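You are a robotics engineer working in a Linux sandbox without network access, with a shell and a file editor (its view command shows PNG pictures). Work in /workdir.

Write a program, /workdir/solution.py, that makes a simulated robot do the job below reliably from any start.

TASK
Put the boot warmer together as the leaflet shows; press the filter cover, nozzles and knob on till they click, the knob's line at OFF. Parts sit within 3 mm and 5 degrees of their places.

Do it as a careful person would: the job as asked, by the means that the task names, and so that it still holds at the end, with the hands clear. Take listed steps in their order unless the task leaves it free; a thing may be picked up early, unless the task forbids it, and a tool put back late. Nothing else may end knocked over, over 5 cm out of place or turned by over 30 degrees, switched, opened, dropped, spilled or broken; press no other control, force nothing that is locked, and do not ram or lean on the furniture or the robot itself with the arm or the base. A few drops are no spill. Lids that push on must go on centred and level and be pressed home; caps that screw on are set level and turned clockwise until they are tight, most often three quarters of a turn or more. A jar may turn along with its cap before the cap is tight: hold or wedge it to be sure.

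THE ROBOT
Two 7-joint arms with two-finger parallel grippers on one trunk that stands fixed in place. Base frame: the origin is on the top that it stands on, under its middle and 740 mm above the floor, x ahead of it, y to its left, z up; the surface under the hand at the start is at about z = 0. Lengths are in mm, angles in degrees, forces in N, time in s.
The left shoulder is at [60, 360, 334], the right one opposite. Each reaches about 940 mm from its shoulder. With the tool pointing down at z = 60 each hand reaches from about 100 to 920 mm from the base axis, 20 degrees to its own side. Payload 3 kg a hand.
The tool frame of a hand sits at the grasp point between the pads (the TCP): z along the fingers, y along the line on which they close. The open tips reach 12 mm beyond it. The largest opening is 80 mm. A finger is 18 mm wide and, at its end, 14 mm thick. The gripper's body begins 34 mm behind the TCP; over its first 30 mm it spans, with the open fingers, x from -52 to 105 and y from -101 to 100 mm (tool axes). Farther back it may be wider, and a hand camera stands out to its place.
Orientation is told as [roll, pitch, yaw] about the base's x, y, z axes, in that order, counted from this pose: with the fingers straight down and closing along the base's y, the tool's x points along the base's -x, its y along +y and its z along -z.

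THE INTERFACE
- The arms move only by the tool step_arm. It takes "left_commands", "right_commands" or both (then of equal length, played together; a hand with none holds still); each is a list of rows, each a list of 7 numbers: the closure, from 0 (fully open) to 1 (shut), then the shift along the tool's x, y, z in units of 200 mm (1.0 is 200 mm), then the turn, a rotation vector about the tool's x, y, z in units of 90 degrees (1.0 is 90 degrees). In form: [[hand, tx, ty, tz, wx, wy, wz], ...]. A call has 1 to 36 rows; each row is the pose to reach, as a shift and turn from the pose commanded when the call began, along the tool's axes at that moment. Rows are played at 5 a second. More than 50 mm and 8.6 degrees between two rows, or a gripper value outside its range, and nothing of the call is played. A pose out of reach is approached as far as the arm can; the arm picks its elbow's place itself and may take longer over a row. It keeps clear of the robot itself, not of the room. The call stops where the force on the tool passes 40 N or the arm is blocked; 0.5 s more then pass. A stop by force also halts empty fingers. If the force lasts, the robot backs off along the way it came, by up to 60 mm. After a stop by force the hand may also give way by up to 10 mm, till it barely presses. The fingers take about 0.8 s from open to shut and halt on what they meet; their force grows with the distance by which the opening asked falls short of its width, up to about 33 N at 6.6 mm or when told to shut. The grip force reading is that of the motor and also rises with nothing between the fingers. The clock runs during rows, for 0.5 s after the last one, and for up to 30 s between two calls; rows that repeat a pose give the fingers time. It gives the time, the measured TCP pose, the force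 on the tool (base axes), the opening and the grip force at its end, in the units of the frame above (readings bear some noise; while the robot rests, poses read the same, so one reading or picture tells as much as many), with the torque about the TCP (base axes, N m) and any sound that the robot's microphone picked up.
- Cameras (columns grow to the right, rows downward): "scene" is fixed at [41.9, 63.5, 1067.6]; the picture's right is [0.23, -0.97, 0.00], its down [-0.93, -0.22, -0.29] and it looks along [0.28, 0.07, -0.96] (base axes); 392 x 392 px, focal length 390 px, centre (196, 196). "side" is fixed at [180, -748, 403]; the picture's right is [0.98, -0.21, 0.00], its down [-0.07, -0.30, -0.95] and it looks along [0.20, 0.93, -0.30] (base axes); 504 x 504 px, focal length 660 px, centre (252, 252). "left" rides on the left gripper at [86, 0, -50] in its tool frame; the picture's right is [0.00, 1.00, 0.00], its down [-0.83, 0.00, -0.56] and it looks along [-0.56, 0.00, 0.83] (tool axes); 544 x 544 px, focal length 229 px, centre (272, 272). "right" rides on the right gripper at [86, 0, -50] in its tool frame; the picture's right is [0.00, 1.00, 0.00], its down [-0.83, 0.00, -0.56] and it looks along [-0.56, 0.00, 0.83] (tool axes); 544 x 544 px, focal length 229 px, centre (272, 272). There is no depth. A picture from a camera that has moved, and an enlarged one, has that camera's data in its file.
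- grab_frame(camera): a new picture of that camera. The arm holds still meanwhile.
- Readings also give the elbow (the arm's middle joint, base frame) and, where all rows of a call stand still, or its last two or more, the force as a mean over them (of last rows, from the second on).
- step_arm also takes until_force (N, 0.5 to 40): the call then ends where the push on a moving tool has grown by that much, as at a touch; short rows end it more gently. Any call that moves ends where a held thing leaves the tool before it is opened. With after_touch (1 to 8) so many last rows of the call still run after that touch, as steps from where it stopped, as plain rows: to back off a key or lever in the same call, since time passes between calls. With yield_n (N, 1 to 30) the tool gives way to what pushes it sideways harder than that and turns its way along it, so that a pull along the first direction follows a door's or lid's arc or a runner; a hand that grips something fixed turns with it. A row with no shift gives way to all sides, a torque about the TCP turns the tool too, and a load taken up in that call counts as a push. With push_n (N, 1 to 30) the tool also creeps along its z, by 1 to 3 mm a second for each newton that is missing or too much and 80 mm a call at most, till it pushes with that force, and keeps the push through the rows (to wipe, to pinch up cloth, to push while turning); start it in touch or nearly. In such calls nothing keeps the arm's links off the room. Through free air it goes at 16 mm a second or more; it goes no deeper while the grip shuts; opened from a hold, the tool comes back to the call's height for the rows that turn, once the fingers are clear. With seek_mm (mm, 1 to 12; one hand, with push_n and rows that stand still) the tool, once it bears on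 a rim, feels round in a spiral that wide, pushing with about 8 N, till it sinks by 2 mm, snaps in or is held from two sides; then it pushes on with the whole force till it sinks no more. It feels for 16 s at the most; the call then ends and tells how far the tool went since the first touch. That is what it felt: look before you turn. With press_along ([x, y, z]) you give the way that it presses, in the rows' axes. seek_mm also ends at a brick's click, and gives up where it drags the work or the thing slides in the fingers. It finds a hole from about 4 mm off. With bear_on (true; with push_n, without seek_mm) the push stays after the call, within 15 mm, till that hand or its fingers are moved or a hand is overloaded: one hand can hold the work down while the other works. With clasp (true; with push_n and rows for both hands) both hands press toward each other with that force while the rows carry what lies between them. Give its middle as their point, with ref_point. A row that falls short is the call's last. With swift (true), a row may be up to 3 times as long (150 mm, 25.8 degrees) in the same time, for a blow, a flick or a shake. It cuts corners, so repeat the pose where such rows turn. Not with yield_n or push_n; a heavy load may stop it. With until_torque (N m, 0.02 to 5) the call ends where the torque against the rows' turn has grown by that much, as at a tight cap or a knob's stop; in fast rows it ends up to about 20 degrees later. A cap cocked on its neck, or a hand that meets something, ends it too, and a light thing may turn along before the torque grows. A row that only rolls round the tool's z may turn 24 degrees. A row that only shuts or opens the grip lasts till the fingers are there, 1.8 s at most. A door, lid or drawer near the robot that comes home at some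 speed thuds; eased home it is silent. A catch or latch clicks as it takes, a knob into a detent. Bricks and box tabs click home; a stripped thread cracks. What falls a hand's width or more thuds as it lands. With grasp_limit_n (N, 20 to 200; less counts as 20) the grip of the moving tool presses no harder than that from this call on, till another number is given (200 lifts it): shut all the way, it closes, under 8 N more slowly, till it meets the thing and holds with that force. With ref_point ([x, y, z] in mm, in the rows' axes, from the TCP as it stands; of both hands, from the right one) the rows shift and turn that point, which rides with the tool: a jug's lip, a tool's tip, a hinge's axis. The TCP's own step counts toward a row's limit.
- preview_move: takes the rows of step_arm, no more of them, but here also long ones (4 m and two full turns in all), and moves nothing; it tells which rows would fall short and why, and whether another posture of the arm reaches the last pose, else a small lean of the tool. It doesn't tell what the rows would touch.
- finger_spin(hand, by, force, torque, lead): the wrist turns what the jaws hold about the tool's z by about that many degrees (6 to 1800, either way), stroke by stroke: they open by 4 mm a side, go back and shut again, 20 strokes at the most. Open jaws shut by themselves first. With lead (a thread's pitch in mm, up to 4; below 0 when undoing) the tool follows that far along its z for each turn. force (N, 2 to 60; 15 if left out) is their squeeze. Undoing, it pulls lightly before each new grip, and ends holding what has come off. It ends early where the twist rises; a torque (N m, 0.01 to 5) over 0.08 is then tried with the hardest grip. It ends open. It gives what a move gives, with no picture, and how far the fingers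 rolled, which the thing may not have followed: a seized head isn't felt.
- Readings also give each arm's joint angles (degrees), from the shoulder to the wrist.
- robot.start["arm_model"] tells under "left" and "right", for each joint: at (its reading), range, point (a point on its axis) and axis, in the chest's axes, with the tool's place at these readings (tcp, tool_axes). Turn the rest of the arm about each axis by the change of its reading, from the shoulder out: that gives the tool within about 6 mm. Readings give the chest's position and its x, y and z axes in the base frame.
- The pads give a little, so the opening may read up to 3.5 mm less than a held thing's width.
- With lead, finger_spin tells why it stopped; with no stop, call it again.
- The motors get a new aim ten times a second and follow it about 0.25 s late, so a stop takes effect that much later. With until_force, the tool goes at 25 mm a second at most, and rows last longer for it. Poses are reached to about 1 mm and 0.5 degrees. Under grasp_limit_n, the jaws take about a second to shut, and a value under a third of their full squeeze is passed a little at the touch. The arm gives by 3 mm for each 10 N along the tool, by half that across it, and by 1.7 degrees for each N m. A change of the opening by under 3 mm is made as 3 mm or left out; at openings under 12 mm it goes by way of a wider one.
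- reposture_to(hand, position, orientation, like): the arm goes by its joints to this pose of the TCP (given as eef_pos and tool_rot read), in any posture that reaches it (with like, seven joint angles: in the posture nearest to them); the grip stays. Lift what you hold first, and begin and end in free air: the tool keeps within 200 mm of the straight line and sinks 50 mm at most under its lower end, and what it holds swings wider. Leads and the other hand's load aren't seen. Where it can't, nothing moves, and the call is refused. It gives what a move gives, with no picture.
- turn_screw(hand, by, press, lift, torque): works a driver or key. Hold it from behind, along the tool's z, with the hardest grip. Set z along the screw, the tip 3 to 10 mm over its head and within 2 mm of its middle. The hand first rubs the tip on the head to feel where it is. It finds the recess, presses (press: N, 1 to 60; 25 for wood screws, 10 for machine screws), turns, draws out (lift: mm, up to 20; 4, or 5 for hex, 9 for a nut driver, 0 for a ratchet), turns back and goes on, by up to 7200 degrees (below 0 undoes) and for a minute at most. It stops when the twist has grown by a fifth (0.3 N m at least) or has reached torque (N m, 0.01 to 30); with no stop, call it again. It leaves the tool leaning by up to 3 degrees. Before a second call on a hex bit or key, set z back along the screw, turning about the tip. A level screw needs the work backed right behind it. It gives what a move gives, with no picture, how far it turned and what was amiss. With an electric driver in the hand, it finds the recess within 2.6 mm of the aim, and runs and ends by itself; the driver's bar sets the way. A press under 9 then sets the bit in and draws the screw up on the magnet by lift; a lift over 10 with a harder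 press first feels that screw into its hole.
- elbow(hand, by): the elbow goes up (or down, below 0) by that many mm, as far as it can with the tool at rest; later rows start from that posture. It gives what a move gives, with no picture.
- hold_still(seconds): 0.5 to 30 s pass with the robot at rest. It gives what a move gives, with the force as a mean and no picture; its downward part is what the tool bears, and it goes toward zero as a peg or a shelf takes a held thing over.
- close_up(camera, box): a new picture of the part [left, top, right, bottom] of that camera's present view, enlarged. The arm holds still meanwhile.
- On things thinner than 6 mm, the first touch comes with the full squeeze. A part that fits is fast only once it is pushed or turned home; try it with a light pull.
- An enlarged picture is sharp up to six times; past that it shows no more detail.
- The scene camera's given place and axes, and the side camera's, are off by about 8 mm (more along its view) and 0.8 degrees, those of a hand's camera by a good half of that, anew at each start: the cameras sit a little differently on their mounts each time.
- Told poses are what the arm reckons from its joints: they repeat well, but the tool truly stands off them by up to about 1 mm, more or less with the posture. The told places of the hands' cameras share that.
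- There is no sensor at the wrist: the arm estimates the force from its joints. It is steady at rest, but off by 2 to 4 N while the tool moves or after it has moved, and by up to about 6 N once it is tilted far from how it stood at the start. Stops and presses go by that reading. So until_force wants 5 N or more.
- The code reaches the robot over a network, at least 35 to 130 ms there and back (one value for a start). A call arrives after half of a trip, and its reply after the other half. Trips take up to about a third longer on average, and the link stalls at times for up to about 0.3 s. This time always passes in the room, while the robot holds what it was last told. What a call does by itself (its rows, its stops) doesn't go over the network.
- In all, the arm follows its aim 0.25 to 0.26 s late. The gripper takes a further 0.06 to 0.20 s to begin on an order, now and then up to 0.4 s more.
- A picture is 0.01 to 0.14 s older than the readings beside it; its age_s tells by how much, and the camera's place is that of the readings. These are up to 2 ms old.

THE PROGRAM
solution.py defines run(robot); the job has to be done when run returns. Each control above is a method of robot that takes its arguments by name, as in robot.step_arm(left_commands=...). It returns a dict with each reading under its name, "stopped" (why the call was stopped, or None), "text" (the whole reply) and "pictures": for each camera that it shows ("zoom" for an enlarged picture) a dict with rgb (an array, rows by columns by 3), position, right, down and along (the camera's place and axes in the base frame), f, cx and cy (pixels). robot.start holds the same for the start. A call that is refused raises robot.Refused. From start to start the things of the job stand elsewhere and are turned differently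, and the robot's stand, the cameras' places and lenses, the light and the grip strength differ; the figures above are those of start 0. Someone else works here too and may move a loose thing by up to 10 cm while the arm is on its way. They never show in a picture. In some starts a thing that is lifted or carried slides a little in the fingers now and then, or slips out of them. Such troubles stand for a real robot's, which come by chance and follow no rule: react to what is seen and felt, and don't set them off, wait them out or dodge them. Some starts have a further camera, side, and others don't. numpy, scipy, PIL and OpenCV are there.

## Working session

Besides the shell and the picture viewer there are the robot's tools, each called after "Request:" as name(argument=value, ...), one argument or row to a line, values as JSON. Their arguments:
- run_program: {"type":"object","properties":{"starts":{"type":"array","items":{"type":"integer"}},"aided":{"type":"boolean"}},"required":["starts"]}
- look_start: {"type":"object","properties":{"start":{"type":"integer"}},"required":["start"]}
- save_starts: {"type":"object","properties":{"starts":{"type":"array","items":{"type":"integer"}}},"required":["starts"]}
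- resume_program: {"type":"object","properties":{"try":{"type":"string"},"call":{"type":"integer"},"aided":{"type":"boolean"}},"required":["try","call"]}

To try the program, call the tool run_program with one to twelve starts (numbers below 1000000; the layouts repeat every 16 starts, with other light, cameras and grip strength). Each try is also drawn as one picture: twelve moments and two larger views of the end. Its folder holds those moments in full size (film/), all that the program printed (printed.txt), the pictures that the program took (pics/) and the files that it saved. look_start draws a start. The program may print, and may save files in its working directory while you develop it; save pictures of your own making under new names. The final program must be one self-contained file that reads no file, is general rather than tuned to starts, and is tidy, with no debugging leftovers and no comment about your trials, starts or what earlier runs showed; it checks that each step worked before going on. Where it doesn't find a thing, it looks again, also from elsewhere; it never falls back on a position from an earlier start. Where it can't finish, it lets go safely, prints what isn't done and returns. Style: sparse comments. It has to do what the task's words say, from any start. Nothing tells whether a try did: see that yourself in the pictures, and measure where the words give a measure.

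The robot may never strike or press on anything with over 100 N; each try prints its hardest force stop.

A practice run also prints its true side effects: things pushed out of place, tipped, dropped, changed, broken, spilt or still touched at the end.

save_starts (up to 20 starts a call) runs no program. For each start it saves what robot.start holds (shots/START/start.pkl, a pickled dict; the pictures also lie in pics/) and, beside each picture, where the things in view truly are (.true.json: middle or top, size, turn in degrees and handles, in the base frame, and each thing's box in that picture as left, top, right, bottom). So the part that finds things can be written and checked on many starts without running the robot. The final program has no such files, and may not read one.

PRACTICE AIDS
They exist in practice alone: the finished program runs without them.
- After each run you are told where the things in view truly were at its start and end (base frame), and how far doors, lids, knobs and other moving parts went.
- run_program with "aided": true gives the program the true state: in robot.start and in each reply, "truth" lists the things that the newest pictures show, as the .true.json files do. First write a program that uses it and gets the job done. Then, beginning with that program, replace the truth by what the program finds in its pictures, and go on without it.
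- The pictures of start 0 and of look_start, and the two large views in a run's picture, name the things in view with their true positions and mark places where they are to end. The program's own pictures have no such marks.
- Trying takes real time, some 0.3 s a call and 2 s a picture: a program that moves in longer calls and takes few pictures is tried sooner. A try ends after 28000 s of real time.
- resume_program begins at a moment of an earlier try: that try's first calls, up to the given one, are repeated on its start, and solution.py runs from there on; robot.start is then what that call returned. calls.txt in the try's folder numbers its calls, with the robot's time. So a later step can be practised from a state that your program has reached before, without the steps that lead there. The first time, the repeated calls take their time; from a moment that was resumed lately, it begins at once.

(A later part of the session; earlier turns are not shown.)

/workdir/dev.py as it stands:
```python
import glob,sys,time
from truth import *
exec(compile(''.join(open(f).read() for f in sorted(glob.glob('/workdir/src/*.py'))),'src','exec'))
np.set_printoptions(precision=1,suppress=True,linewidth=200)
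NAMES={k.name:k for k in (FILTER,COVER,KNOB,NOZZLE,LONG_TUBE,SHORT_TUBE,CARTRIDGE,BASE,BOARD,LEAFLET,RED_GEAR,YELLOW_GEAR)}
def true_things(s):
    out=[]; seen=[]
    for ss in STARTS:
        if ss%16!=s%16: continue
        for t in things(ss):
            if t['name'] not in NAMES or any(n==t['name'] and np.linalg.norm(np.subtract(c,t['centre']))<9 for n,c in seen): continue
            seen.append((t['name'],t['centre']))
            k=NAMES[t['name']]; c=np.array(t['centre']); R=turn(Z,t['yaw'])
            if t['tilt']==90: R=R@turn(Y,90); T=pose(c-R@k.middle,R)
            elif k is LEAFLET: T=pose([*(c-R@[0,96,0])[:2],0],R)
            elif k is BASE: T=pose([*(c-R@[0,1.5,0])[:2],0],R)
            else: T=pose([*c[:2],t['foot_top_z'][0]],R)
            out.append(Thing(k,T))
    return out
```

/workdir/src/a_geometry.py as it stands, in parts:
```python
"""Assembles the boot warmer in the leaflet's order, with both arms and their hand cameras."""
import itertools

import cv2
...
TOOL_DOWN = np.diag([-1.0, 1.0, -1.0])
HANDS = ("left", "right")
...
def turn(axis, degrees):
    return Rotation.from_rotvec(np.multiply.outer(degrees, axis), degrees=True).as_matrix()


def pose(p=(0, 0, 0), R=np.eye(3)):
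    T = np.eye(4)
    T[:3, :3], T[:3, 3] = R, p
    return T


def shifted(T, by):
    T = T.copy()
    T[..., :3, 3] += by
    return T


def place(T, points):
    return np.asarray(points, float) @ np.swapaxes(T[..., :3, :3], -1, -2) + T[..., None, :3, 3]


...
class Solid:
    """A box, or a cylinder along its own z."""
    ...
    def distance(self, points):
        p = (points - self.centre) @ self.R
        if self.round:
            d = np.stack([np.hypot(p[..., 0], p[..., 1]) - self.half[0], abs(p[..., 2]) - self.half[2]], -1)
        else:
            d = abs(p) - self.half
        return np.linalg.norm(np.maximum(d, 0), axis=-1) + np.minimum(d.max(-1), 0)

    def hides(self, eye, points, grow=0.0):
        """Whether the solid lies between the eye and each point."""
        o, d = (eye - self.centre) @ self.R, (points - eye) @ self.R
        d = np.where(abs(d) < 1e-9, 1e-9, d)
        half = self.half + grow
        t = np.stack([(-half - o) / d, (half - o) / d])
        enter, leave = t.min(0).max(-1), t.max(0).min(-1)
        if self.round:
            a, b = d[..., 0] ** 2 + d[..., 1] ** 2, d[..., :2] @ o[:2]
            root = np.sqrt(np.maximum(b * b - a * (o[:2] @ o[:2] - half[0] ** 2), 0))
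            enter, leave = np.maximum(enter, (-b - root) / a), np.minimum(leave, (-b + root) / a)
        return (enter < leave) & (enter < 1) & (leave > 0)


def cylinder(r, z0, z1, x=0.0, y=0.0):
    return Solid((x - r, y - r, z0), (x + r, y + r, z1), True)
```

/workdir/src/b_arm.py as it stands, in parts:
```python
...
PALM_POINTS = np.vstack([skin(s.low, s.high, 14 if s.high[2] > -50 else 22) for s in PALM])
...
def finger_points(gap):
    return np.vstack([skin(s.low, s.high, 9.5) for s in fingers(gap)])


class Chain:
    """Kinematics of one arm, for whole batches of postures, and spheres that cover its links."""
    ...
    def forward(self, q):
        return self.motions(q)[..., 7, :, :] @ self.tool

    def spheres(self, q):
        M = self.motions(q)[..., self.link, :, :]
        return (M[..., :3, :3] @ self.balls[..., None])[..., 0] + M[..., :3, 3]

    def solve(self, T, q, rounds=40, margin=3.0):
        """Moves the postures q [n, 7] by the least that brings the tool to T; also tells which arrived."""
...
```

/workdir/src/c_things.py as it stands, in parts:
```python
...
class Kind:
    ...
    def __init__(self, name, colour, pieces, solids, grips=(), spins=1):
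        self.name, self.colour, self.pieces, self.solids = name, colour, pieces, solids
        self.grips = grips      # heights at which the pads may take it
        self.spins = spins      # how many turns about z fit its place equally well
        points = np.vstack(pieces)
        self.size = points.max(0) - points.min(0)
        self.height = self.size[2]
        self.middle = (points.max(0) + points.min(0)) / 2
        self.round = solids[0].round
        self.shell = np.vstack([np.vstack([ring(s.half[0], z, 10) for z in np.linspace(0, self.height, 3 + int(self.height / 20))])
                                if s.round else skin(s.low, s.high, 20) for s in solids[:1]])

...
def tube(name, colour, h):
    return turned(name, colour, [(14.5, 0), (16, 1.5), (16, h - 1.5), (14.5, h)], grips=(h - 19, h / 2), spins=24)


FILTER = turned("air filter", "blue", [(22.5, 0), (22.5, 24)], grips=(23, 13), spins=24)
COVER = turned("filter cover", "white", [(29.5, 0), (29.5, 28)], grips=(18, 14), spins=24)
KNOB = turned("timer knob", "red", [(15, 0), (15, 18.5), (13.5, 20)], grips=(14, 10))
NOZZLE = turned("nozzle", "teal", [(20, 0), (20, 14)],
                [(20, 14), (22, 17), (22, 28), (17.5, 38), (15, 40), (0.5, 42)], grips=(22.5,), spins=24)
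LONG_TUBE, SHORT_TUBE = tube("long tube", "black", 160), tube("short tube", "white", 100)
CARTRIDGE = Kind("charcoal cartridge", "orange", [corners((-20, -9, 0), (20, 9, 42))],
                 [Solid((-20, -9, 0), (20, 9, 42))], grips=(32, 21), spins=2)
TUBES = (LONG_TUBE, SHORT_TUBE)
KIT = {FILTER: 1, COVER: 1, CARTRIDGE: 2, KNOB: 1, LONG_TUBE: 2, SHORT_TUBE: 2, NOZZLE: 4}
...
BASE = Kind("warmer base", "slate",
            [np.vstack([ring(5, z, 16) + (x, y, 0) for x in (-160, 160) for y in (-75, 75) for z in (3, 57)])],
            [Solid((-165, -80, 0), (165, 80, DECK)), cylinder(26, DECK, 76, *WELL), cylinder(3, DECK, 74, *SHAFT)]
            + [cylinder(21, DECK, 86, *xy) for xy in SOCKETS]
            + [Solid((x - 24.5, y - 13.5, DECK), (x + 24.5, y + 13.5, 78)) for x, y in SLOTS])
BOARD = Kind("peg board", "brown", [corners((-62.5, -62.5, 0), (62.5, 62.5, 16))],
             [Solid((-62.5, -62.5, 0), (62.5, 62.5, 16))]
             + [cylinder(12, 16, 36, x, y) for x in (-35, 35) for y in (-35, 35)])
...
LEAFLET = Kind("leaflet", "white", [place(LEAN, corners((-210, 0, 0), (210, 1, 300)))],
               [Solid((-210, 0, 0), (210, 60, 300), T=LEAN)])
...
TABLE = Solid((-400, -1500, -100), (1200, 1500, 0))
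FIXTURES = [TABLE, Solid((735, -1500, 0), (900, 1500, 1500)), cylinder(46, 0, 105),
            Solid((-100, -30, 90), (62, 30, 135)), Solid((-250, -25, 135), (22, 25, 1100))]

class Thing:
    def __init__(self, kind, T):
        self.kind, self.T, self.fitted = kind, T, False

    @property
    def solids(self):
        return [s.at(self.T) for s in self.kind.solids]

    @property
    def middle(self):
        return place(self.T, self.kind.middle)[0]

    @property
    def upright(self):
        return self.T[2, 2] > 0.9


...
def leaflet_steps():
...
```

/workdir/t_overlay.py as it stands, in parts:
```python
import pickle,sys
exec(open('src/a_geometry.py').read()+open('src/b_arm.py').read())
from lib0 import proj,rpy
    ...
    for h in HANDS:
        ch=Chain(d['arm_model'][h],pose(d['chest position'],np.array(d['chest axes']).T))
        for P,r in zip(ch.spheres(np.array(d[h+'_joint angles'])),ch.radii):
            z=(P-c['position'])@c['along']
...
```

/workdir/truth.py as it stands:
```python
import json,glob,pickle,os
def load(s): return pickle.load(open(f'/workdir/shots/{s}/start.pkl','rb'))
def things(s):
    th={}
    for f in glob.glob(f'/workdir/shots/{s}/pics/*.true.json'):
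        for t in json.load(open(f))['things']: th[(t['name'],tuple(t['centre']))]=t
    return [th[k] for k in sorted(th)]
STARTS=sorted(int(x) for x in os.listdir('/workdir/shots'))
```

View /tmp/a.png

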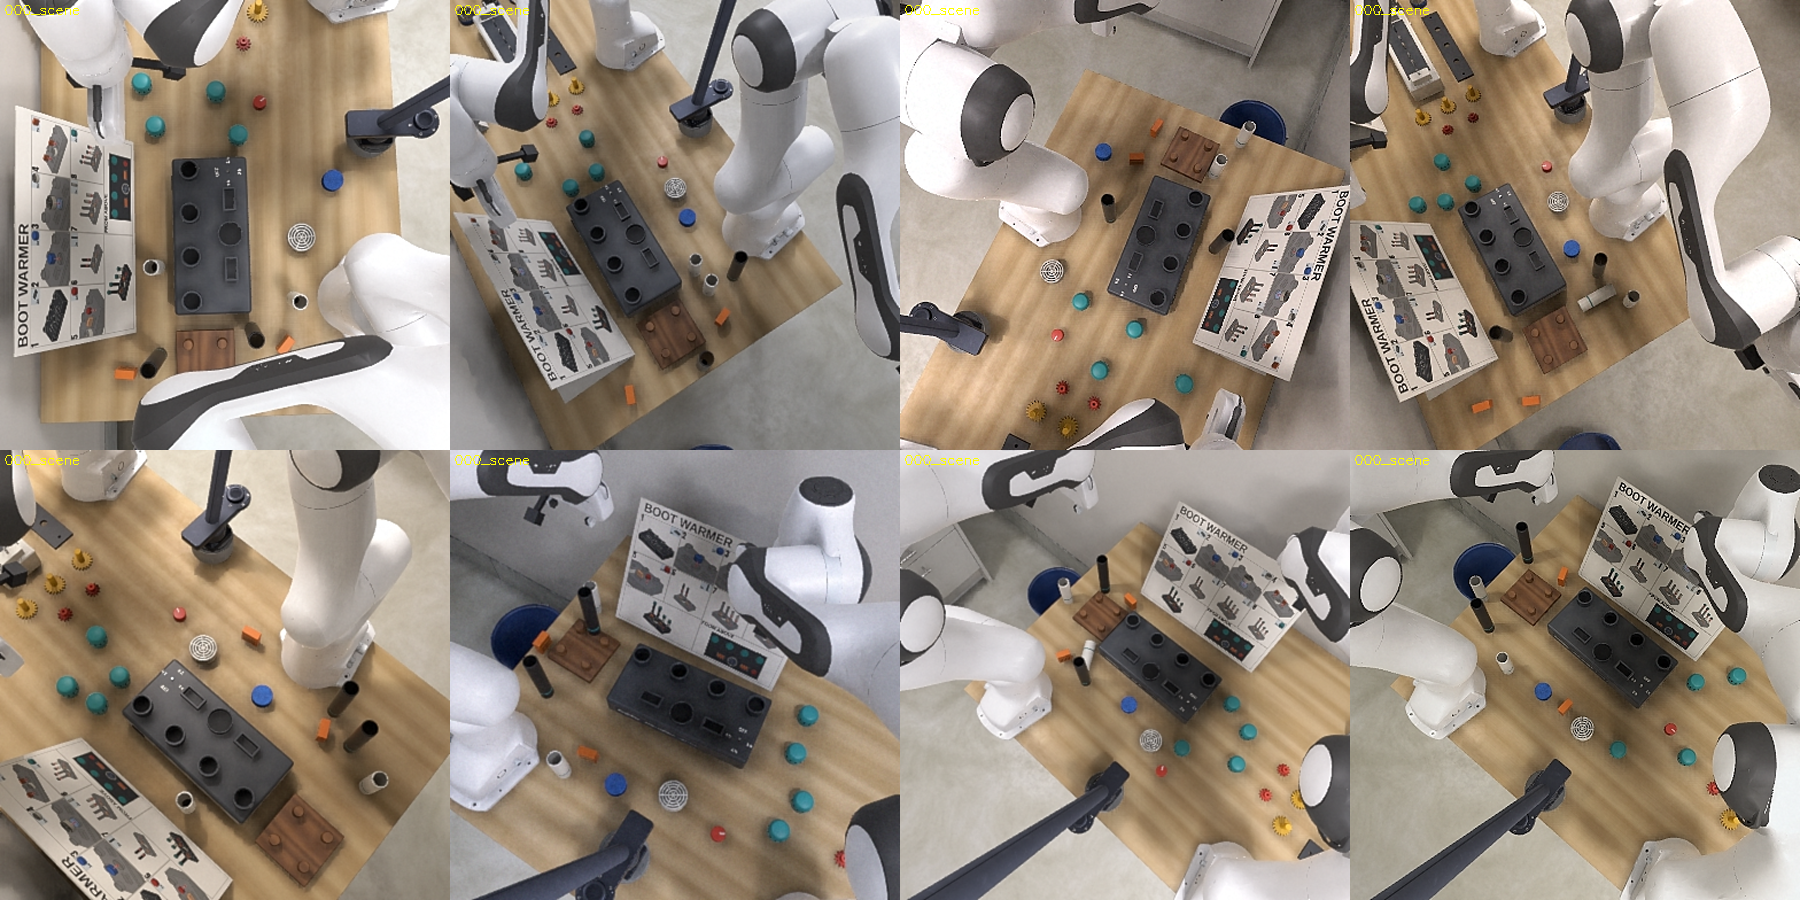

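```bash
cd /workdir; python3 - <<'E'
import re
s=open('src/c_things.py').read()
s=s.replace("self.grips = grips      # heights at which the pads may take it","self.grips = grips      # where the pads may take it: a height on its axis, and how far the tips pass that")
s=s.replace("grips=(h - 19, h / 2), spins=24)","spins=24,\n                  grips=((h - 19, 9), (h - 12, 4), (h / 2, 9), (h / 2, 4)))")
s=s.replace("grips=(23, 13)","grips=((20, 4.5), (12, 8))").replace("grips=(18, 14)","grips=((18, 9), (22, 5))").replace("grips=(14, 10)","grips=((14, 9), (16, 5), (10, 7))")
s=s.replace("(0.5, 42)], grips=(22.5,), spins=24)","(0.5, 42)],\n                grips=((22.5, 9), (24.5, 4.5)), spins=24)").replace("grips=(32, 21)","grips=((32, 9), (37, 5), (21, 5))")
open('src/c_things.py','w').write(s)
s=open('src/a_geometry.py').read()
a=s.index('    def hides(self'); b=s.index('def cylinder(')
s=s[:a]+'''    def entry(self, eye, rays, grow=0.0):
        """At which multiple of each ray from the eye the solid begins; infinite where it is missed."""
        o, d = (eye - self.centre) @ self.R, rays @ self.R
        d = np.where(abs(d) < 1e-9, 1e-9, d)
        half = self.half + grow
        t = np.stack([(-half - o) / d, (half - o) / d])
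        enter, leave = t.min(0).max(-1), t.max(0).min(-1)
        if self.round:
            a, b = d[..., 0] ** 2 + d[..., 1] ** 2, d[..., :2] @ o[:2]
            root = np.sqrt(np.maximum(b * b - a * (o[:2] @ o[:2] - half[0] ** 2), 0))
            enter, leave = np.maximum(enter, (-b - root) / a), np.minimum(leave, (-b + root) / a)
        return np.where((enter < leave) & (leave > 0), enter, np.inf)


'''+s[b:]
open('src/a_geometry.py','w').write(s)
E
cat > src/d_plan.py <<'E'
# ---------------------------------------------------------------- planning

FAR = 60.0
PLAY = 14.0         # the jaws open this much wider than the part
STAND_OFF = 55.0    # the hand looks from this far above before it goes for a part
HOVER = 20.0        # a part is looked at this far above the rim that takes it
PARKED = np.array([0, -55, 0, 80, 0, 115, -45.0])


def other_hand(hand):
    return HANDS[hand == "left"]


def room(points, solids, radii=0.0):
    """The least distance from each set of points [n, m, 3] to the solids."""
    centre = points.mean(1)
    spread = (np.linalg.norm(points - centre[:, None], axis=2) + radii).max(1)
    least = np.full(len(points), FAR)
    for solid in solids:
        near = solid.distance(centre) < spread + FAR
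        if near.any():
            least[near] = np.minimum(least[near], (solid.distance(points[near]) - radii).min(1))
    return least


def sphere_gaps(a, ra, b, rb):
    square = (a * a).sum(-1)[..., None] + (b * b).sum(-1)[..., None, :] - 2 * a @ np.swapaxes(b, -1, -2)
    return np.sqrt(np.maximum(square, 0)) - np.asarray(ra)[..., None] - rb


def hand_room(T, gap, solids):
    """Spare distance around the hand at the poses T."""
    return np.minimum(room(place(T, PALM_POINTS), solids) - 4, room(place(T, finger_points(gap)), solids) - 1.5)


class Grasp:
    """The tool's pose in the frame of a part: spun round its axis, then tilted about the closing line."""

    def __init__(self, kind, grip, spin, tilt):
        R = turn(Z, spin) @ TOOL_DOWN @ turn(Y, tilt)
        self.T = pose(grip[0] * Z - (12 - grip[1]) * R[:, 2], R)
        self.spin, self.tilt = spin, tilt
        self.width = kind.size[0] if kind.round else abs(R[:, 1]) @ kind.size
        self.gap = min(self.width + PLAY, 79.0)


@functools.lru_cache(None)
def grasp_families(kind):
    """Grasps that differ only in their spin, with a handicap for each family; the best come first."""
    families = []
    for (rank, grip), tilt in itertools.product(enumerate(kind.grips), range(-165, 181, 15)):
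        for offset in (0,) if kind.round else (0, 90):
            grasps = [Grasp(kind, grip, spin, tilt) for spin in range(offset, 360, 15 if kind.round else 180)]
            if room(place(grasps[0].T[None], PALM_POINTS), kind.solids)[0] > 4:
                poor_view = 4 * (tilt < -15) + (tilt < 0) + 2 * (45 < tilt < 75)
                families.append((abs(tilt) / 15 + poor_view + 2 * rank + offset / 30, grasps))
    return sorted(families, key=lambda family: family[0])


class Option:
    """A way for one hand to be at a part: its posture there, and the one above from which it comes."""

    def __init__(self, hand, grasp, q, q_above, cost):
        self.hand, self.grasp, self.q, self.q_above, self.cost = hand, grasp, q, q_above, cost


class Transfer:
    def __init__(self, part, goal, pick, put, cost):
        self.part, self.goal, self.pick, self.put, self.cost = part, goal, pick, put, cost


class Planner:
    def __init__(self, start):
        chest = pose(start["chest position"], np.array(start["chest axes"]).T)
        self.chains = {h: Chain(start["arm_model"][h], chest) for h in HANDS}
        self.q = {h: np.array(start[h + "_joint angles"], float) for h in HANDS}
        self.things = []
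        self.unseen = list(UNSEEN)
        self.bare_table = np.zeros((0, 3))
        self.shunned = []
        self.random = np.random.default_rng(0)
        self.fixtures = list(FIXTURES)
        for chain in self.chains.values():
            x, y = chain.shoulder[:2]
            self.fixtures += [cylinder(74, 0, 85, x, y), cylinder(64, 85, 140, x, y),
                              Solid((x - 155, y - 96, 0), (x + 5, y + 96, 95))]

    def obstacles(self, without=()):
        return self.fixtures + self.unseen + [s for t in self.things if t not in without for s in t.solids]

    def loose(self, kind=None):
        return [t for t in self.things if t.kind in KIT and not t.fitted and kind in (None, t.kind)]

    def arm_room(self, hand, q, solids, other_q=PARKED, load=None):
        """Spare distance of the links from the room, from the other arm and from each other."""
        chain, other = self.chains[hand], self.chains[other_hand(hand)]
        balls, radii, link = chain.spheres(q), chain.radii, chain.link
        moving = (link >= 1) & (link < 7)
        spare = room(balls[:, moving], solids, radii[moving]) - 6
        others = other.spheres(other_q)
        spare = np.minimum(spare, sphere_gaps(balls, radii, others, other.radii).min((1, 2)) - 6)
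        for outer, inner in (((link >= 5) & (radii < 60), link <= 2),
                             (link == 7, (link <= 5) & (radii > 39) & (radii != 52))):
            gaps = sphere_gaps(balls[:, outer], radii[outer], balls[:, inner], radii[inner])
            spare = np.minimum(spare, gaps.min((1, 2)) - 4)
        if load is not None:
            points = place(chain.forward(q), load)
            own = sphere_gaps(points, 0.0, balls[:, link <= 5], radii[link <= 5]).min((1, 2))
            theirs = sphere_gaps(points, 0.0, others, other.radii).min((1, 2))
            spare = np.minimum.reduce([spare, own, theirs, room(points, solids)])
        return spare

    def clearance(self, hand, q, gap, solids, other_q=PARKED, load=None):
        spare = self.arm_room(hand, q, solids, other_q, load)
        return np.minimum(spare, hand_room(self.chains[hand].forward(q), gap, solids))

    def postures(self, hand, T, count=6):
        """Several postures for each pose in T: [n, count, 7], and which of them reach it."""
        chain = self.chains[hand]
        T = np.repeat(T, count, 0)
        wrist = T[:, :3, 3] - 207 * T[:, :3, 2] - chain.shoulder
        sign = np.sign(chain.axes[0, 2])
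        spread = self.random.uniform(-1, 1, (len(T), 7)) * (70, 40, 15, 35, 100, 50, 0)
        spread[::count] = 0
        spread[:, 2] -= spread[:, 0]
        q = spread + (0, 10, 0, 125, 0, 60, -45)
        q[:, 0] += sign * np.degrees(np.arctan2(wrist[:, 1], wrist[:, 0]))
        local = np.einsum("nij,ni->nj", chain.forward(q)[:, :3, :3], T[:, :3, 0])
        q[:, 6] += sign * np.degrees(np.arctan2(local[:, 1], local[:, 0]))
        q, arrived = chain.solve(T, np.clip(q, chain.low + 8, chain.high - 8))
        return q.reshape(-1, count, 7), arrived.reshape(-1, count)

    def strain(self, hand, q):
        """How awkward the postures are, and how far from the present one."""
        chain = self.chains[hand]
        edge = np.minimum(q - chain.low, chain.high - q)
        return ((np.maximum(16 - edge, 0) ** 2).sum(-1) / 50 + np.maximum(45 - q[..., 3], 0) / 5
                + (abs(q[..., 2]) + abs(q[..., 4])) / 70 + abs(q - self.q[hand]).max(-1) / 150)

    def reach(self, hand, T, handicap=0.0, gap=80.0):
        """The easiest clear posture for any of the poses T, or None."""
        solids = self.obstacles()
        q, ok = self.postures(hand, T)
        cost, q = (self.strain(hand, q) + np.reshape(handicap, (-1, 1)))[ok], q[ok]
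        clear = self.clearance(hand, q, gap, solids) > 12 if len(q) else ok
        return q[clear][cost[clear].argmin()] if clear.any() else None

    def options(self, hand, kind, T_part, grasps, solids, rise=STAND_OFF):
        """The best way to come down on the part with each of the grasps."""
        chain, gap = self.chains[hand], grasps[0].gap
        T = T_part @ np.array([g.T for g in grasps])
        lean = np.degrees(np.arccos(np.clip(-T[:, 2, 2], -1, 1)))
        allowed = (lean < (92 if kind in TUBES else 62)) & (abs(T[:, 2, 1]) < 0.2)
        for shunned_hand, T_shunned in self.shunned:
            allowed &= (shunned_hand != hand) | (abs(T - T_shunned) * (60, 60, 60, 1) > 12).any((1, 2))
        keep, spare = np.flatnonzero(allowed), np.full(len(T), FAR)
        for part in (0, 0.35, 0.7, 1):
            if len(keep):
                near = [s for s in solids if s is not TABLE or part > 0]
                spare[keep] = np.minimum(spare[keep], hand_room(shifted(T[keep], part * rise * Z), gap, near))
                keep = keep[spare[keep] > 0]
        if len(keep):
            pinching = room(place(T[keep], finger_points(grasps[0].width)), solids)
            keep = keep[(hand_room(T[keep], gap, [TABLE]) > 0) & (pinching > -3)]
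        if not len(keep):
            return []
        q, ok = self.postures(hand, T[keep])
        index, q = np.repeat(keep, q.shape[1])[ok.ravel()], q[ok]
        if not len(q):
            return []
        above, ok = chain.solve(shifted(T[index], rise * Z), q, 12)
        ok &= abs(above - q).max(1) < 0.35 * rise + 6
        links = np.minimum(self.arm_room(hand, q, solids), self.arm_room(hand, above, solids))
        cost = (np.maximum(self.strain(hand, q), self.strain(hand, above)) + np.maximum(24 - links, 0) / 5
                + np.maximum(18 - spare[index], 0) / 3 + (lean[index] / 25) ** 1.5 + 20 * abs(T[index, 2, 1]))
        best = {index[i]: Option(hand, grasps[index[i]], q[i], above[i], cost[i])
                for i in np.argsort(-cost) if ok[i] and links[i] > 0}
        return list(best.values())

    def transfer(self, part, goal, rise, spins, hands=HANDS):
        """The cheapest way to take the part from where it is to the goal, or None."""
        kind, solids, best = part.kind, self.obstacles((part,)), None
        for handicap, grasps in grasp_families(kind):
            if best and handicap + 3 >= best.cost:
                break
            for hand in hands:
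                picks = self.options(hand, kind, part.T, grasps, solids)
                puts = self.options(hand, kind, goal, grasps, solids, rise) if picks else []
                for pick, put in itertools.product(picks, puts):
                    cost = handicap + pick.cost + put.cost + abs(pick.q - put.q).max() / 120
                    if (put.grasp.spin - pick.grasp.spin) % (360 / spins) == 0 and (not best or cost < best.cost):
                        best = Transfer(part, goal, pick, put, cost)
        return best

    def in_the_way(self, part, T, rise=STAND_OFF, more=()):
        """The fewest loose things that keep the hands from the part at T; None if fixed ones do."""
        loose = [t for t in self.loose() if t is not part]
        solids, best, lowest = self.obstacles((part, *loose)) + list(more), None, np.inf
        for handicap, grasps in grasp_families(part.kind):
            if best == [] or handicap + 3 >= lowest:
                break
            for hand in HANDS:
                for option in self.options(hand, part.kind, T, grasps, solids, rise):
                    path = np.linspace(option.q, option.q_above, 4)
                    near = [t for t in loose if np.linalg.norm(t.middle - T[:3, 3]) < 330]
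                    things = [t for t in near if self.clearance(hand, path, option.grasp.gap, t.solids).min() < 0]
                    cost = handicap + option.cost + 8 * len(things)
                    if cost < lowest:
                        best, lowest = things, cost
        return best

    def spots(self, part):
        """Bare places on the table where the part could wait, the roomiest first."""
        points = self.bare_table + 25 * Z
        spare = np.full(len(points), 125.0)
        for solid in self.obstacles((part,)):
            if solid is not TABLE:
                low = max(part.kind.height, solid.centre[2] + solid.half[2]) < 50
                spare = np.minimum(spare, solid.distance(points) * (1.8 if low else 1))
        score = spare - 0.04 * np.linalg.norm(points - part.middle, axis=1) - 0.03 * abs(points[:, 0] - 400)
        score[(spare < 45) | (np.linalg.norm(points - part.middle, axis=1) < 50)] = -np.inf
        while len(points) and np.isfinite(score.max()):
            best = score.argmax()
            yield self.bare_table[best]
            score[np.linalg.norm(points - points[best], axis=1) < 70] = -np.inf

    def set_aside(self, part, R):
        """A transfer that stands the part, turned by R if it can be, on a bare place; or None."""
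        found = []
        for number, spot in enumerate(itertools.islice(self.spots(part), 8)):
            for spin in (0,) if part.kind.round else (0, 60, 120):
                transfer = self.transfer(part, pose(spot, R @ turn(Z, spin)), STAND_OFF, 24)
                if transfer:
                    found.append((transfer.cost + 2 * number + spin / 60, transfer))
                    break
            if len(found) == 2:
                break
        return min(found, key=lambda entry: entry[0])[1] if found else None

    def make_way(self, part, R, chain=()):
        """A transfer that frees the part: of the part itself, or of a thing that is in its way."""
        blockers = self.in_the_way(part, part.T)
        if blockers is None or len(chain) > 3:
            return None
        for thing in blockers:
            transfer = thing not in chain and self.make_way(thing, R, (*chain, part))
            if transfer:
                return transfer
        return self.set_aside(part, R)

    def next_transfer(self, step, seat):
        """What to move next for this step: its part to the seat, or something out of the way."""
        parts, rise, R = self.loose(step.kind), step.depth + HOVER, seat[:3, :3]
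        if step.kind in TUBES:
            fitted = Thing(step.kind, seat).solids
            for thing in self.loose():
                if np.linalg.norm((thing.middle - seat[:3, 3])[:2]) < 170 and self.in_the_way(thing, thing.T, more=fitted) is None:
                    if thing in parts:
                        parts = [thing]
                    elif transfer := self.make_way(thing, R):
                        return transfer
        direct = [t for t in (self.transfer(part, seat, rise, step.kind.spins) for part in parts) if t]
        if direct:
            return min(direct, key=lambda t: t.cost)
        for thing in (self.in_the_way(parts[0], seat, rise) or []) + parts:
            if transfer := self.make_way(thing, R):
                return transfer
        return None

    def route(self, hand, goal, gap, held=None, load=None):
        """Postures that lead the arm to the goal along straight, clear lines of its joints, or None."""
        chain, solids, start = self.chains[hand], self.obstacles((held,)), self.q[hand]

        def spare(q):
            return self.clearance(hand, q, gap, solids, self.q[other_hand(hand)], load)

        ends = spare(np.array([start, goal]))

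        def passable(a, b):
            path = chain.spheres(np.linspace(a, b, 5))
            q = np.linspace(a, b, 3 + int(np.linalg.norm(np.diff(path, axis=0), axis=2).sum(0).max() / 14))
            tips = chain.forward(np.vstack([start, goal, q]))[:, :3, 3]
            away = np.linalg.norm(tips[2:, None] - tips[:2], axis=2)
            need = np.minimum(18, (np.minimum(ends, 18) - 1.5 + 0.1 * np.maximum(away - 25, 0)).min(1))
            return (spare(q) >= need).all()

        if passable(start, goal):
            return [goal]
        nodes = np.array([start, goal])
        verdicts = {(0, 1): False}
        for scatter in (0, 1, 2, 2, 3, 3):
            rises = np.repeat([[30.0, 70, 120, 190, 280]], 6, 0).ravel()
            seeds = start + np.repeat([0, 0, 0.35, 0.65, 1, 1], 5)[:, None] * (goal - start)
            seeds += scatter * self.random.normal(0, 8, seeds.shape)
            moves = rises[:, None] * (Z + np.repeat([0, 0.6, 0, 0, 0.6, 0], 5)[:, None] * X)
            moves += scatter * self.random.normal(0, 0.2, moves.shape) * (rises[:, None] + 30)
            seeds = np.clip(seeds, chain.low + 5, chain.high - 5)
            more = chain.solve(shifted(chain.forward(seeds), moves), seeds, 20, 5)[0]
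            nodes = np.vstack([nodes, more[spare(more) > min(18, ends.min() + 4)]])
            tips = chain.forward(nodes)[:, :3, 3]
            length = (20 + abs(nodes[:, None] - nodes).max(2) + np.linalg.norm(tips[:, None] - tips, axis=2) / 8
                      + (tips[:, None, 2] + tips[:, 2]) / 30)
            for _ in range(120):
                for (i, j), good in verdicts.items():
                    if not good:
                        length[i, j] = length[j, i] = np.inf
                total, before = dijkstra(length, indices=1, return_predecessors=True)
                if np.isinf(total[0]):
                    break
                path = [0]
                while path[-1] != 1:
                    path.append(before[path[-1]])
                for edge in zip(path, path[1:]):
                    if edge not in verdicts:
                        verdicts[edge] = passable(*nodes[list(edge)])
                    if not verdicts[edge]:
                        break
                else:
                    return list(nodes[path[1:]])
        return None


E
python3 - <<'E'
s=open('/workdir/src/a_geometry.py').read()
s=s.replace("import itertools\n","import functools\nimport itertools\n"); open('/workdir/src/a_geometry.py','w').write(s)
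s=open('/workdir/src/c_things.py').read()
s=s.replace("\n\nclass Thing:","\nUNSEEN = [Solid((-60, -1500, 0), (735, 1500, 180)), Solid((420, -1500, 0), (735, 1500, 285))]\n\n\nclass Thing:").replace("1100))]\n\nUNSEEN","1100))]\nUNSEEN")
open('/workdir/src/c_things.py','w').write(s)
E
cat > t_plan.py <<'E'
from dev import *
def setup(s):
    P=Planner(load(s)); P.things=true_things(s); P.q={h:PARKED.copy() for h in HANDS}; P.unseen=[]
    base=[t for t in P.things if t.kind is BASE][0]; by=base.T[1,3]
    if not [t for t in P.things if t.kind is LEAFLET and abs(t.T[1,3]-by)<200]: P.things.append(Thing(LEAFLET,pose((522,by,0),turn(Z,-90))))
    if not [t for t in P.things if t.kind is BOARD]: P.things.append(Thing(BOARD,pose((378,by+265,0))))
    edge=[t for t in P.things if t.kind is BOARD][0].T[1,3]+130
    g=np.array([(x,y,0.) for x in range(100,640,20) for y in np.arange(by-400,edge-45,20)]); P.bare_table=g
    return P,base
if __name__=='__main__':
  for s in map(int,sys.argv[1:]):
    P,base=setup(s); line=f'== {s}: '; t0=time.time()
    for st in leaflet_steps():
      goal=base.T@st.seat
      for n in range(6):
        r=P.next_transfer(st,goal)
        if not r:
            part=P.loose(st.kind)[0]; line+=f"{st.kind.name} FAIL{part.middle} | "; part.T=goal; part.fitted=True; break
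        pick,put,part=r.pick,r.put,r.part; h=pick.hand; P.q[other_hand(h)]=PARKED
        a=P.route(h,pick.q_above,pick.grasp.gap); P.q[h]=pick.q_above
        b=P.route(h,put.q_above,pick.grasp.width,part,place(np.linalg.inv(pick.grasp.T),part.kind.shell)); P.q[h]=put.q_above
        fin=r.goal is goal
        line+=f"{part.kind.name.split()[-1][:4]}{'' if fin else ' ASIDE'+str(part.T[:2,3].round())+str(r.goal[:2,3].round())} {h[0]}{pick.grasp.tilt}{'F' if abs(pick.q[4])>110 else ''} c{r.cost:.0f}{'' if a and b else ' NOROUTE'+str((bool(a),bool(b)))} | "
        part.T=r.goal
        if fin: part.fitted=True; break
    print(line,round(time.time()-t0),flush=True)
E
export OMP_NUM_THREADS=1; (timeout 560 python3 t_plan.py 0 2 4 6 8 10 12 14 > /tmp/w0.txt 2>&1 &  timeout 560 python3 t_plan.py 1 3 5 7 9 11 13 15 > /tmp/w1.txt 2>&1; wait); cat /tmp/w0.txt /tmp/w1.txt
```

```text
== 0: filt r0 c11 | cove r0 c6 | cart r0 c10 | cart r0 c10 | knob l15 c16 | tube l0 c3 | tube l45 c9 | tube r0 c2 | tube l0 c2 | nozz l0 c3 | nozz l0 c3 | nozz r0 c6 | nozz r0 c5 |  28
== 2: filt r30 c12 | cove r0 c8 | cart l30 c16 | tube ASIDE[277. 420.][140. 155.] r-15 c6 | cart l45 c17 | knob l0 c9 | tube l0 c2 | tube r-15 c5 | tube l15 c7 | tube r45 c13 | nozz r0 c3 | nozz r0 c3 | nozz r0 c3 | nozz l15 c7 |  32
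== 4: filt r0 c11 | cove r0 c5 | cart l30 c15 | tube ASIDE[240. 439.][160. 193.] r-15 c13 | cart l15F c22 | knob r0 c11 | tube l0 c2 | tube r45 c15 | tube r0 c3 | tube r15 c5 | nozz r0 c3 | nozz l0 c4 | nozz r0 c7 | nozz r-15 c7 |  42
== 6: filt l30 c15 | cove r-15 c10 | cart l30 c13 | cart l30 c16 | knob r0 c7 | tube l0 c1 | tube r45 c11 | tube l15 c4 | tube l0 c2 | nozz r0 c4 | nozz r0 c3 | nozz l30 c10 | nozz l30 c10 |  32
== 8: filt r15 c11 | cove r0 c4 | cart l0 c10 | tube ASIDE[233. 189.][200. 124.] r0 c2 | cart r0 c14 | knob l0 c7 | tube r0 c2 | tube r0 c3 | tube r-15 c6 | tube l30 c7 | nozz l0 c3 | nozz l0 c3 | nozz l0 c3 | nozz l15 c7 |  29
== 10: air filter FAIL[207. 335.  12.] | cove r15 c9 | cart r-15 c11 | tube ASIDE[162. 541.][560. 655.] l30 c9 | tube ASIDE[125. 469.][200. -85.] l60 c17 | tube ASIDE[206. 617.][180. 655.] l15 c5 | tube ASIDE[180. 655.][160. 615.] l15 c5 | tube ASIDE[160. 615.][180. 655.] l15 c5 | charcoal cartridge FAIL[181. 478.  21.] | knob r0 c8 | tube l0 c2 | tube l0 c2 | tube l15 c4 | tube l15 c10 | nozz l0 c3 | nozz r0 c4 | nozz r-15 c7 | nozz l30 c9 |  82
== 12: filt r30 c15 | cove l0 c7 | cart r15 c15 | cart l-15F c21 | knob l0 c6 | tube r0 c2 | tube r30 c9 | tube l0 c4 | tube r30 c11 | nozz l0 c4 | nozz l0 c3 | nozz r0 c6 | nozz r0 c4 |  38
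== 14: filt r0 c7 | cove l0 c6 | cart r0 c6 | cart r15 c14 | knob r0 c8 | tube l0 c1 | tube r15 c6 | tube r-15 c6 | tube l30 c6 | nozz l0 c3 | nozz l0 c3 | nozz r0 c4 | nozz r0 c6 |  26
== 1: filt l0 c9 | cove l15 c9 | cart r0 c12 | tube ASIDE[272. 324.][140. 155.] r15 c4 | cart r45 c22 | knob l0 c9 | tube l0 c1 | tube r15 c5 | tube l15 c3 | tube l45 c10 | nozz l0 c3 | nozz r0 c4 | nozz r0 c3 | nozz r0 c8 |  35
== 3: filt r15 c11 | cove r0 c7 | cart r0 c10 | cart l45 c23 | knob l0 c14 | tube r15 c4 | tube r45 c11 | tube l15 c4 | tube r-15 c5 | nozz r0 c3 | nozz r0 c3 | nozz l0 c4 | nozz l0 c5 |  20
== 5: filt r30 c23 | cove r0 c6 | cart l15 c22 | cart l45 c20 | knob r0 c12 | tube l30 c9 | tube r-30 c12 | tube l0 c3 | tube r15 c7 | nozz r0 c3 | nozz r0 c4 | nozz l0 c4 | nozz l15 c5 |  29
== 7: filt r0 c9 | cove r0 c6 | cart r15 c17 | cart r15 c17 | knob l-30F c29 | tube l0 c1 | tube r-90 c32 | tube l0 c4 | tube r-15 c6 | nozz l0 c4 | nozz r0 c5 | nozz l15 c7 | nozz r15 c7 |  32
== 9: air filter FAIL[217. 393.  12.] | cove r15 c11 | cart l30 c16 | cart l-15 c17 | knob r0 c8 | tube l0 c2 | tube l45 c10 | tube l30 c7 | tube l75 c20 | nozz r0 c4 | nozz r0 c5 | nozz r15 c7 | nozz l30 c9 |  36
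== 11: air filter FAIL[208. 295.  12.] | cove r15 c8 | cart r-15 c15 | cart l30 c28 | knob l0 c8 | tube r0 c2 | tube l15 c4 | tube l15 c3 | tube l0 c1 | nozz l0 c3 | nozz l0 c3 | nozz r0 c4 | nozz r0 c4 |  16
== 13: filt r15 c11 | cove l0 c8 | tube ASIDE[192. 251.][140. 155.] r-15 c6 | cart r30 c19 | tube ASIDE[456. 414.][560. 435.] l0 c1 | cart l0 c15 | knob l0 c8 | tube l0 c1 | tube r15 c5 | tube l15 c4 | tube r90 c28 | nozz l0 c4 | nozz l0 c4 | nozz r0 c4 | nozz r-15 c8 |  31
== 15: filt r15 c15 NOROUTE(False, False) | cove r0 c5 | cart r0 c13 | cart l-15 c20 | knob l0 c6 | tube r0 c2 | tube r30 c7 | tube l0 c4 | tube l30 c9 | nozz l0 c3 | nozz l0 c3 | nozz l0 c3 | nozz r0 c4 |  33
```

```bash
cd /workdir; cat > t_why2.py <<'E'
from t_plan import *
cases=[(9,FILTER,(217,393)),(10,FILTER,(207,335)),(10,CARTRIDGE,(181,478)),(11,FILTER,(208,295)),(7,KNOB,(68,57)),(15,FILTER,(116,146))]
for s,kind,xy in cases[int(sys.argv[1])::2]:
    P,base=setup(s)
    part=min([t for t in P.things if t.kind is kind],key=lambda t:np.linalg.norm(t.middle[:2]-xy))
    solids=P.obstacles([t for t in P.things if t.kind in KIT])
    print(f'L{s} {kind.name} {xy}')
    for h in HANDS:
        rows=[]; ch=P.chains[h]; ot=P.chains[other_hand(h)]; oq=PARKED
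        for grip in kind.grips[:2]:
          for tilt in np.arange(-30,61,7.5):
            for off in ((0,) if kind.round else (0,90)):
                gs=[Grasp(kind,grip,sp,tilt) for sp in np.arange(off,360,7.5 if kind.round else 180)]
                if room(place(gs[0].T[None], PALM_POINTS), kind.solids)[0] < 4: continue
                T=part.T@np.array([g.T for g in gs]); hr=hand_room(T,gs[0].gap,solids); hr[abs(T[:,2,1])>.2]=-99
                k=np.flatnonzero(hr>-4)
                if not len(k): continue
                q,ok=P.postures(h,T[k],8)
                for i,qq,o in zip(k,q,ok):
                    if not o.any(): continue
                    qq=qq[o]; b=ch.spheres(qq); mv=(ch.link>=1)&(ch.link<7)
                    r1=room(b[:,mv],solids,ch.radii[mv])-6; G=sphere_gaps(b,ch.radii,ot.spheres(oq),ot.radii); r2=G.min((1,2))-6
                    tot=P.arm_room(h,qq,solids,oq); j=tot.argmax(); a,c=np.unravel_index(G[j].argmin(),G[j].shape)
                    ab,ok2=ch.solve(shifted(T[i],STAND_OFF*Z),qq[j][None],12); t2=P.arm_room(h,ab,solids)[0]
                    rows.append((min(tot[j],hr[i]),f"tilt {tilt} {grip} sp{gs[i].spin} hand {hr[i]:.0f} room {r1[j]:.0f} other {r2[j]:.0f} ({a} L{ch.link[a]},{c} L{ot.link[c]}) tot {tot[j]:.0f} above {ok2[0]} {t2:.0f} dq{abs(ab-qq[j]).max():.0f} q{qq[j].round()}"))
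        rows.sort(reverse=True)
        for r in rows[:4]: print('    ',h,r[1])
E
export OMP_NUM_THREADS=1; (python3 t_why2.py 0 > /tmp/w0.txt &  python3 t_why2.py 1 > /tmp/w1.txt; wait); cat /tmp/w0.txt /tmp/w1.txt
```

```text
L9 air filter (217, 393)
     left tilt 7.5 (20, 4.5) sp15.0 hand -0 room 27 other 468 (5 L1,8 L1) tot -0 above False 6 dq17 q[ -39.   11.   15.  171. -161.    9.  -18.]
     left tilt 7.5 (20, 4.5) sp322.5 hand -2 room 32 other 450 (5 L1,8 L1) tot 8 above False -23 dq49 q[ -1.  10.  -2. 171. 153.   9.  -3.]
     left tilt 7.5 (20, 4.5) sp22.5 hand -2 room 28 other 460 (5 L1,8 L1) tot 6 above False -8 dq26 q[ -28.   11.    8.  171. -161.    9.   -7.]
     left tilt 7.5 (20, 4.5) sp157.5 hand -3 room 54 other 451 (5 L1,8 L1) tot 9 above True 6 dq57 q[   7.   16.  -37.  171. -112.   -5.   70.]
     right tilt 15.0 (20, 4.5) sp30.0 hand -3 room 13 other -7 (38 L6,9 L1) tot -7 above True -26 dq6 q[  62.   62.   24.   74.  -46.   41. -114.]
     right tilt 15.0 (20, 4.5) sp22.5 hand 1 room 10 other -11 (38 L6,3 L0) tot -11 above True -24 dq6 q[  55.   68.   38.   71.  -62.   50. -102.]
     right tilt 7.5 (12, 8) sp15.0 hand -2 room 24 other -13 (34 L5,9 L1) tot -13 above True -28 dq5 q[  49.   79.   55.   63.  -70.   64. -100.]
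     right tilt 15.0 (20, 4.5) sp15.0 hand 5 room 9 other -15 (38 L6,3 L0) tot -15 above True -27 dq5 q[ 49.  75.  51.  69. -75.  60. -93.]
L10 charcoal cartridge (181, 478)
     left tilt 0.0 (37, 5) sp0 hand 30 room 54 other 487 (5 L1,8 L1) tot 43 above False -11 dq109 q[ -58.    9.   -7.  170. -135.   -2.  -85.]
     left tilt 7.5 (37, 5) sp0 hand 27 room 43 other 467 (5 L1,8 L1) tot 25 above False -1 dq31 q[-38.   6.   1. 170. 161.   4.   7.]
     left tilt 0.0 (32, 9) sp0 hand 22 room 54 other 456 (5 L1,8 L1) tot 45 above False 2 dq84 q[-22.  12.  -2. 169. 139.   1.  42.]
     left tilt 7.5 (32, 9) sp0 hand 20 room 39 other 462 (5 L1,8 L1) tot 26 above False -7 dq30 q[-32.   9.  -4. 170. 161.   6.   8.]
L7 timer knob (68, 57)
     left tilt 37.5 (16, 5) sp285.0 hand 5 room 45 other 246 (42 L7,0 L0) tot 45 above True 54 dq20 q[ 15.  29.  52. 160.  32.  21.  33.]
     left tilt 37.5 (16, 5) sp277.5 hand 5 room 42 other 236 (43 L7,0 L0) tot 42 above True 54 dq13 q[ 55.  19.  20. 156.  52.  35.  15.]
     left tilt 45.0 (16, 5) sp285.0 hand 5 room 54 other 248 (42 L7,0 L0) tot 54 above True 54 dq12 q[ 60.  21.  11. 154.  61.  44.  10.]
     left tilt 45.0 (16, 5) sp277.5 hand 5 room 54 other 237 (43 L7,0 L0) tot 54 above True 54 dq12 q[ 62.  21.  10. 152.  53.  46.  11.]
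     right tilt 37.5 (16, 5) sp285.0 hand 5 room 45 other 96 (34 L5,5 L1) tot 45 above True 37 dq10 q[ 72.  25.   7. 140.  61.  40.  24.]
     right tilt 37.5 (16, 5) sp277.5 hand 5 room 42 other 105 (34 L5,5 L1) tot 42 above True 39 dq10 q[ 62.  25.  17. 142.  66.  34.  25.]
     right tilt 45.0 (16, 5) sp285.0 hand 5 room 54 other 107 (34 L5,5 L1) tot 54 above True 54 dq10 q[ 61.  28.  14. 138.  59.  45.  22.]
     right tilt 45.0 (16, 5) sp277.5 hand 5 room 54 other 116 (34 L5,5 L1) tot 54 above True 54 dq10 q[ 60.  27.  16. 140.  67.  41.  21.]
L10 air filter (207, 335)
     left tilt 0.0 (20, 4.5) sp75.0 hand -2 room 35 other 411 (34 L5,8 L1) tot 15 above False -36 dq65 q[ 38.  14.  -9. 170. 147.   4. -89.]
     left tilt 0.0 (12, 8) sp75.0 hand -2 room 31 other 411 (31 L5,8 L1) tot 14 above False -1 dq75 q[ 40.  17. -11. 169. 150.   6. -91.]
     left tilt 0.0 (20, 4.5) sp180.0 hand -4 room 35 other 454 (5 L1,8 L1) tot 18 above False -36 dq64 q[ -17.   14.    8.  170. -149.    4.  -87.]
     left tilt 0.0 (20, 4.5) sp187.5 hand -4 room 35 other 453 (5 L1,8 L1) tot 21 above False -35 dq63 q[ -15.   14.    7.  169. -150.    3.  -77.]
     right tilt 15.0 (20, 4.5) sp67.5 hand -1 room 51 other 7 (50 L7,0 L0) tot 7 above True 6 dq5 q[ 46.  70.  45.  71. -35.  64.  68.]
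     right tilt 7.5 (20, 4.5) sp247.5 hand -1 room 19 other -1 (38 L6,9 L1) tot -1 above True -7 dq6 q[ 53.  58.  32.  86. -47.  46. -95.]
     right tilt 0.0 (12, 8) sp75.0 hand -2 room 32 other 12 (49 L7,0 L0) tot 12 above True 1 dq5 q[ 44.  68.  46.  81. -54.  55.  75.]
     right tilt 7.5 (20, 4.5) sp217.5 hand 6 room 16 other -2 (38 L6,9 L1) tot -2 above True -11 dq5 q[ 43.  69.  51.  81. -66.  62. -61.]
L11 air filter (208, 295)
     left tilt 0.0 (20, 4.5) sp75.0 hand 6 room 47 other 383 (30 L5,8 L1) tot 22 above False -0 dq46 q[ 53.  14.  -9. 169. 141.   3. -84.]
     left tilt 7.5 (20, 4.5) sp240.0 hand 4 room 29 other 440 (34 L5,8 L1) tot 9 above False -10 dq30 q[   9.   11.    6.  170. -161.    9.   -6.]
     left tilt 7.5 (20, 4.5) sp217.5 hand 5 room 28 other 377 (31 L5,8 L1) tot 4 above False 25 dq27 q[ 65.  12. -25. 171. 161.  10.  35.]
     left tilt 7.5 (20, 4.5) sp232.5 hand 4 room 28 other 449 (34 L5,8 L1) tot 2 above False 3 dq17 q[  -1.   11.   14.  171. -161.    9.  -16.]
     right tilt 0.0 (20, 4.5) sp75.0 hand 6 room 45 other 15 (34 L5,9 L1) tot 15 above True -9 dq6 q[ 63.  48.  16.  96. -19.  39.  75.]
     right tilt 0.0 (12, 8) sp75.0 hand 2 room 44 other 24 (34 L5,9 L1) tot 24 above True 1 dq6 q[ 60.  50.  19.  95. -24.  39.  79.]
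     right tilt 7.5 (20, 4.5) sp247.5 hand 4 room 30 other 2 (38 L6,9 L1) tot 2 above True 0 dq6 q[ 45.  56.  39.  95. -56.  48. -74.]
     right tilt 7.5 (20, 4.5) sp217.5 hand 5 room 28 other 1 (38 L6,9 L1) tot 1 above True 4 dq5 q[ 42.  61.  46.  91. -59.  57. -45.]
L15 air filter (116, 146)
     left tilt 0.0 (20, 4.5) sp97.5 hand 14 room 54 other 284 (31 L5,8 L1) tot 54 above False 43 dq74 q[  63.   15.   -7.  164. -119.   -2.  -34.]
     left tilt 0.0 (20, 4.5) sp90.0 hand 14 room 54 other 313 (49 L7,8 L1) tot 54 above False 52 dq105 q[   8.   18.   40.  169. -105.   12.  -65.]
     left tilt 0.0 (20, 4.5) sp82.5 hand 14 room 54 other 285 (31 L5,8 L1) tot 54 above False 44 dq72 q[  62.   15.   -6.  164. -118.   -2.  -50.]
     left tilt 0.0 (20, 4.5) sp75.0 hand 14 room 30 other 300 (26 L5,8 L1) tot 30 above True -12 dq93 q[ 99.  15.  -2. 166. 113.   1. 112.]
     right tilt 0.0 (20, 4.5) sp7.5 hand 14 room 19 other 50 (38 L6,5 L1) tot 19 above True 8 dq8 q[ 30.  43.  47. 128. -61.  35.  64.]
     right tilt 0.0 (20, 4.5) sp45.0 hand 14 room 18 other 50 (38 L6,5 L1) tot 18 above True 8 dq8 q[ 31.  43.  47. 128. -61.  35.  27.]
     right tilt 0.0 (20, 4.5) sp315.0 hand 14 room 17 other 45 (49 L7,0 L0) tot 17 above True 6 dq9 q[ 32.  42.  46. 129. -60.  34. 116.]
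     right tilt 0.0 (20, 4.5) sp285.0 hand 14 room 34 other 50 (38 L6,5 L1) tot 34 above False 32 dq12 q[  15.   63.   64.  127.  -80.   54. -206.]
```

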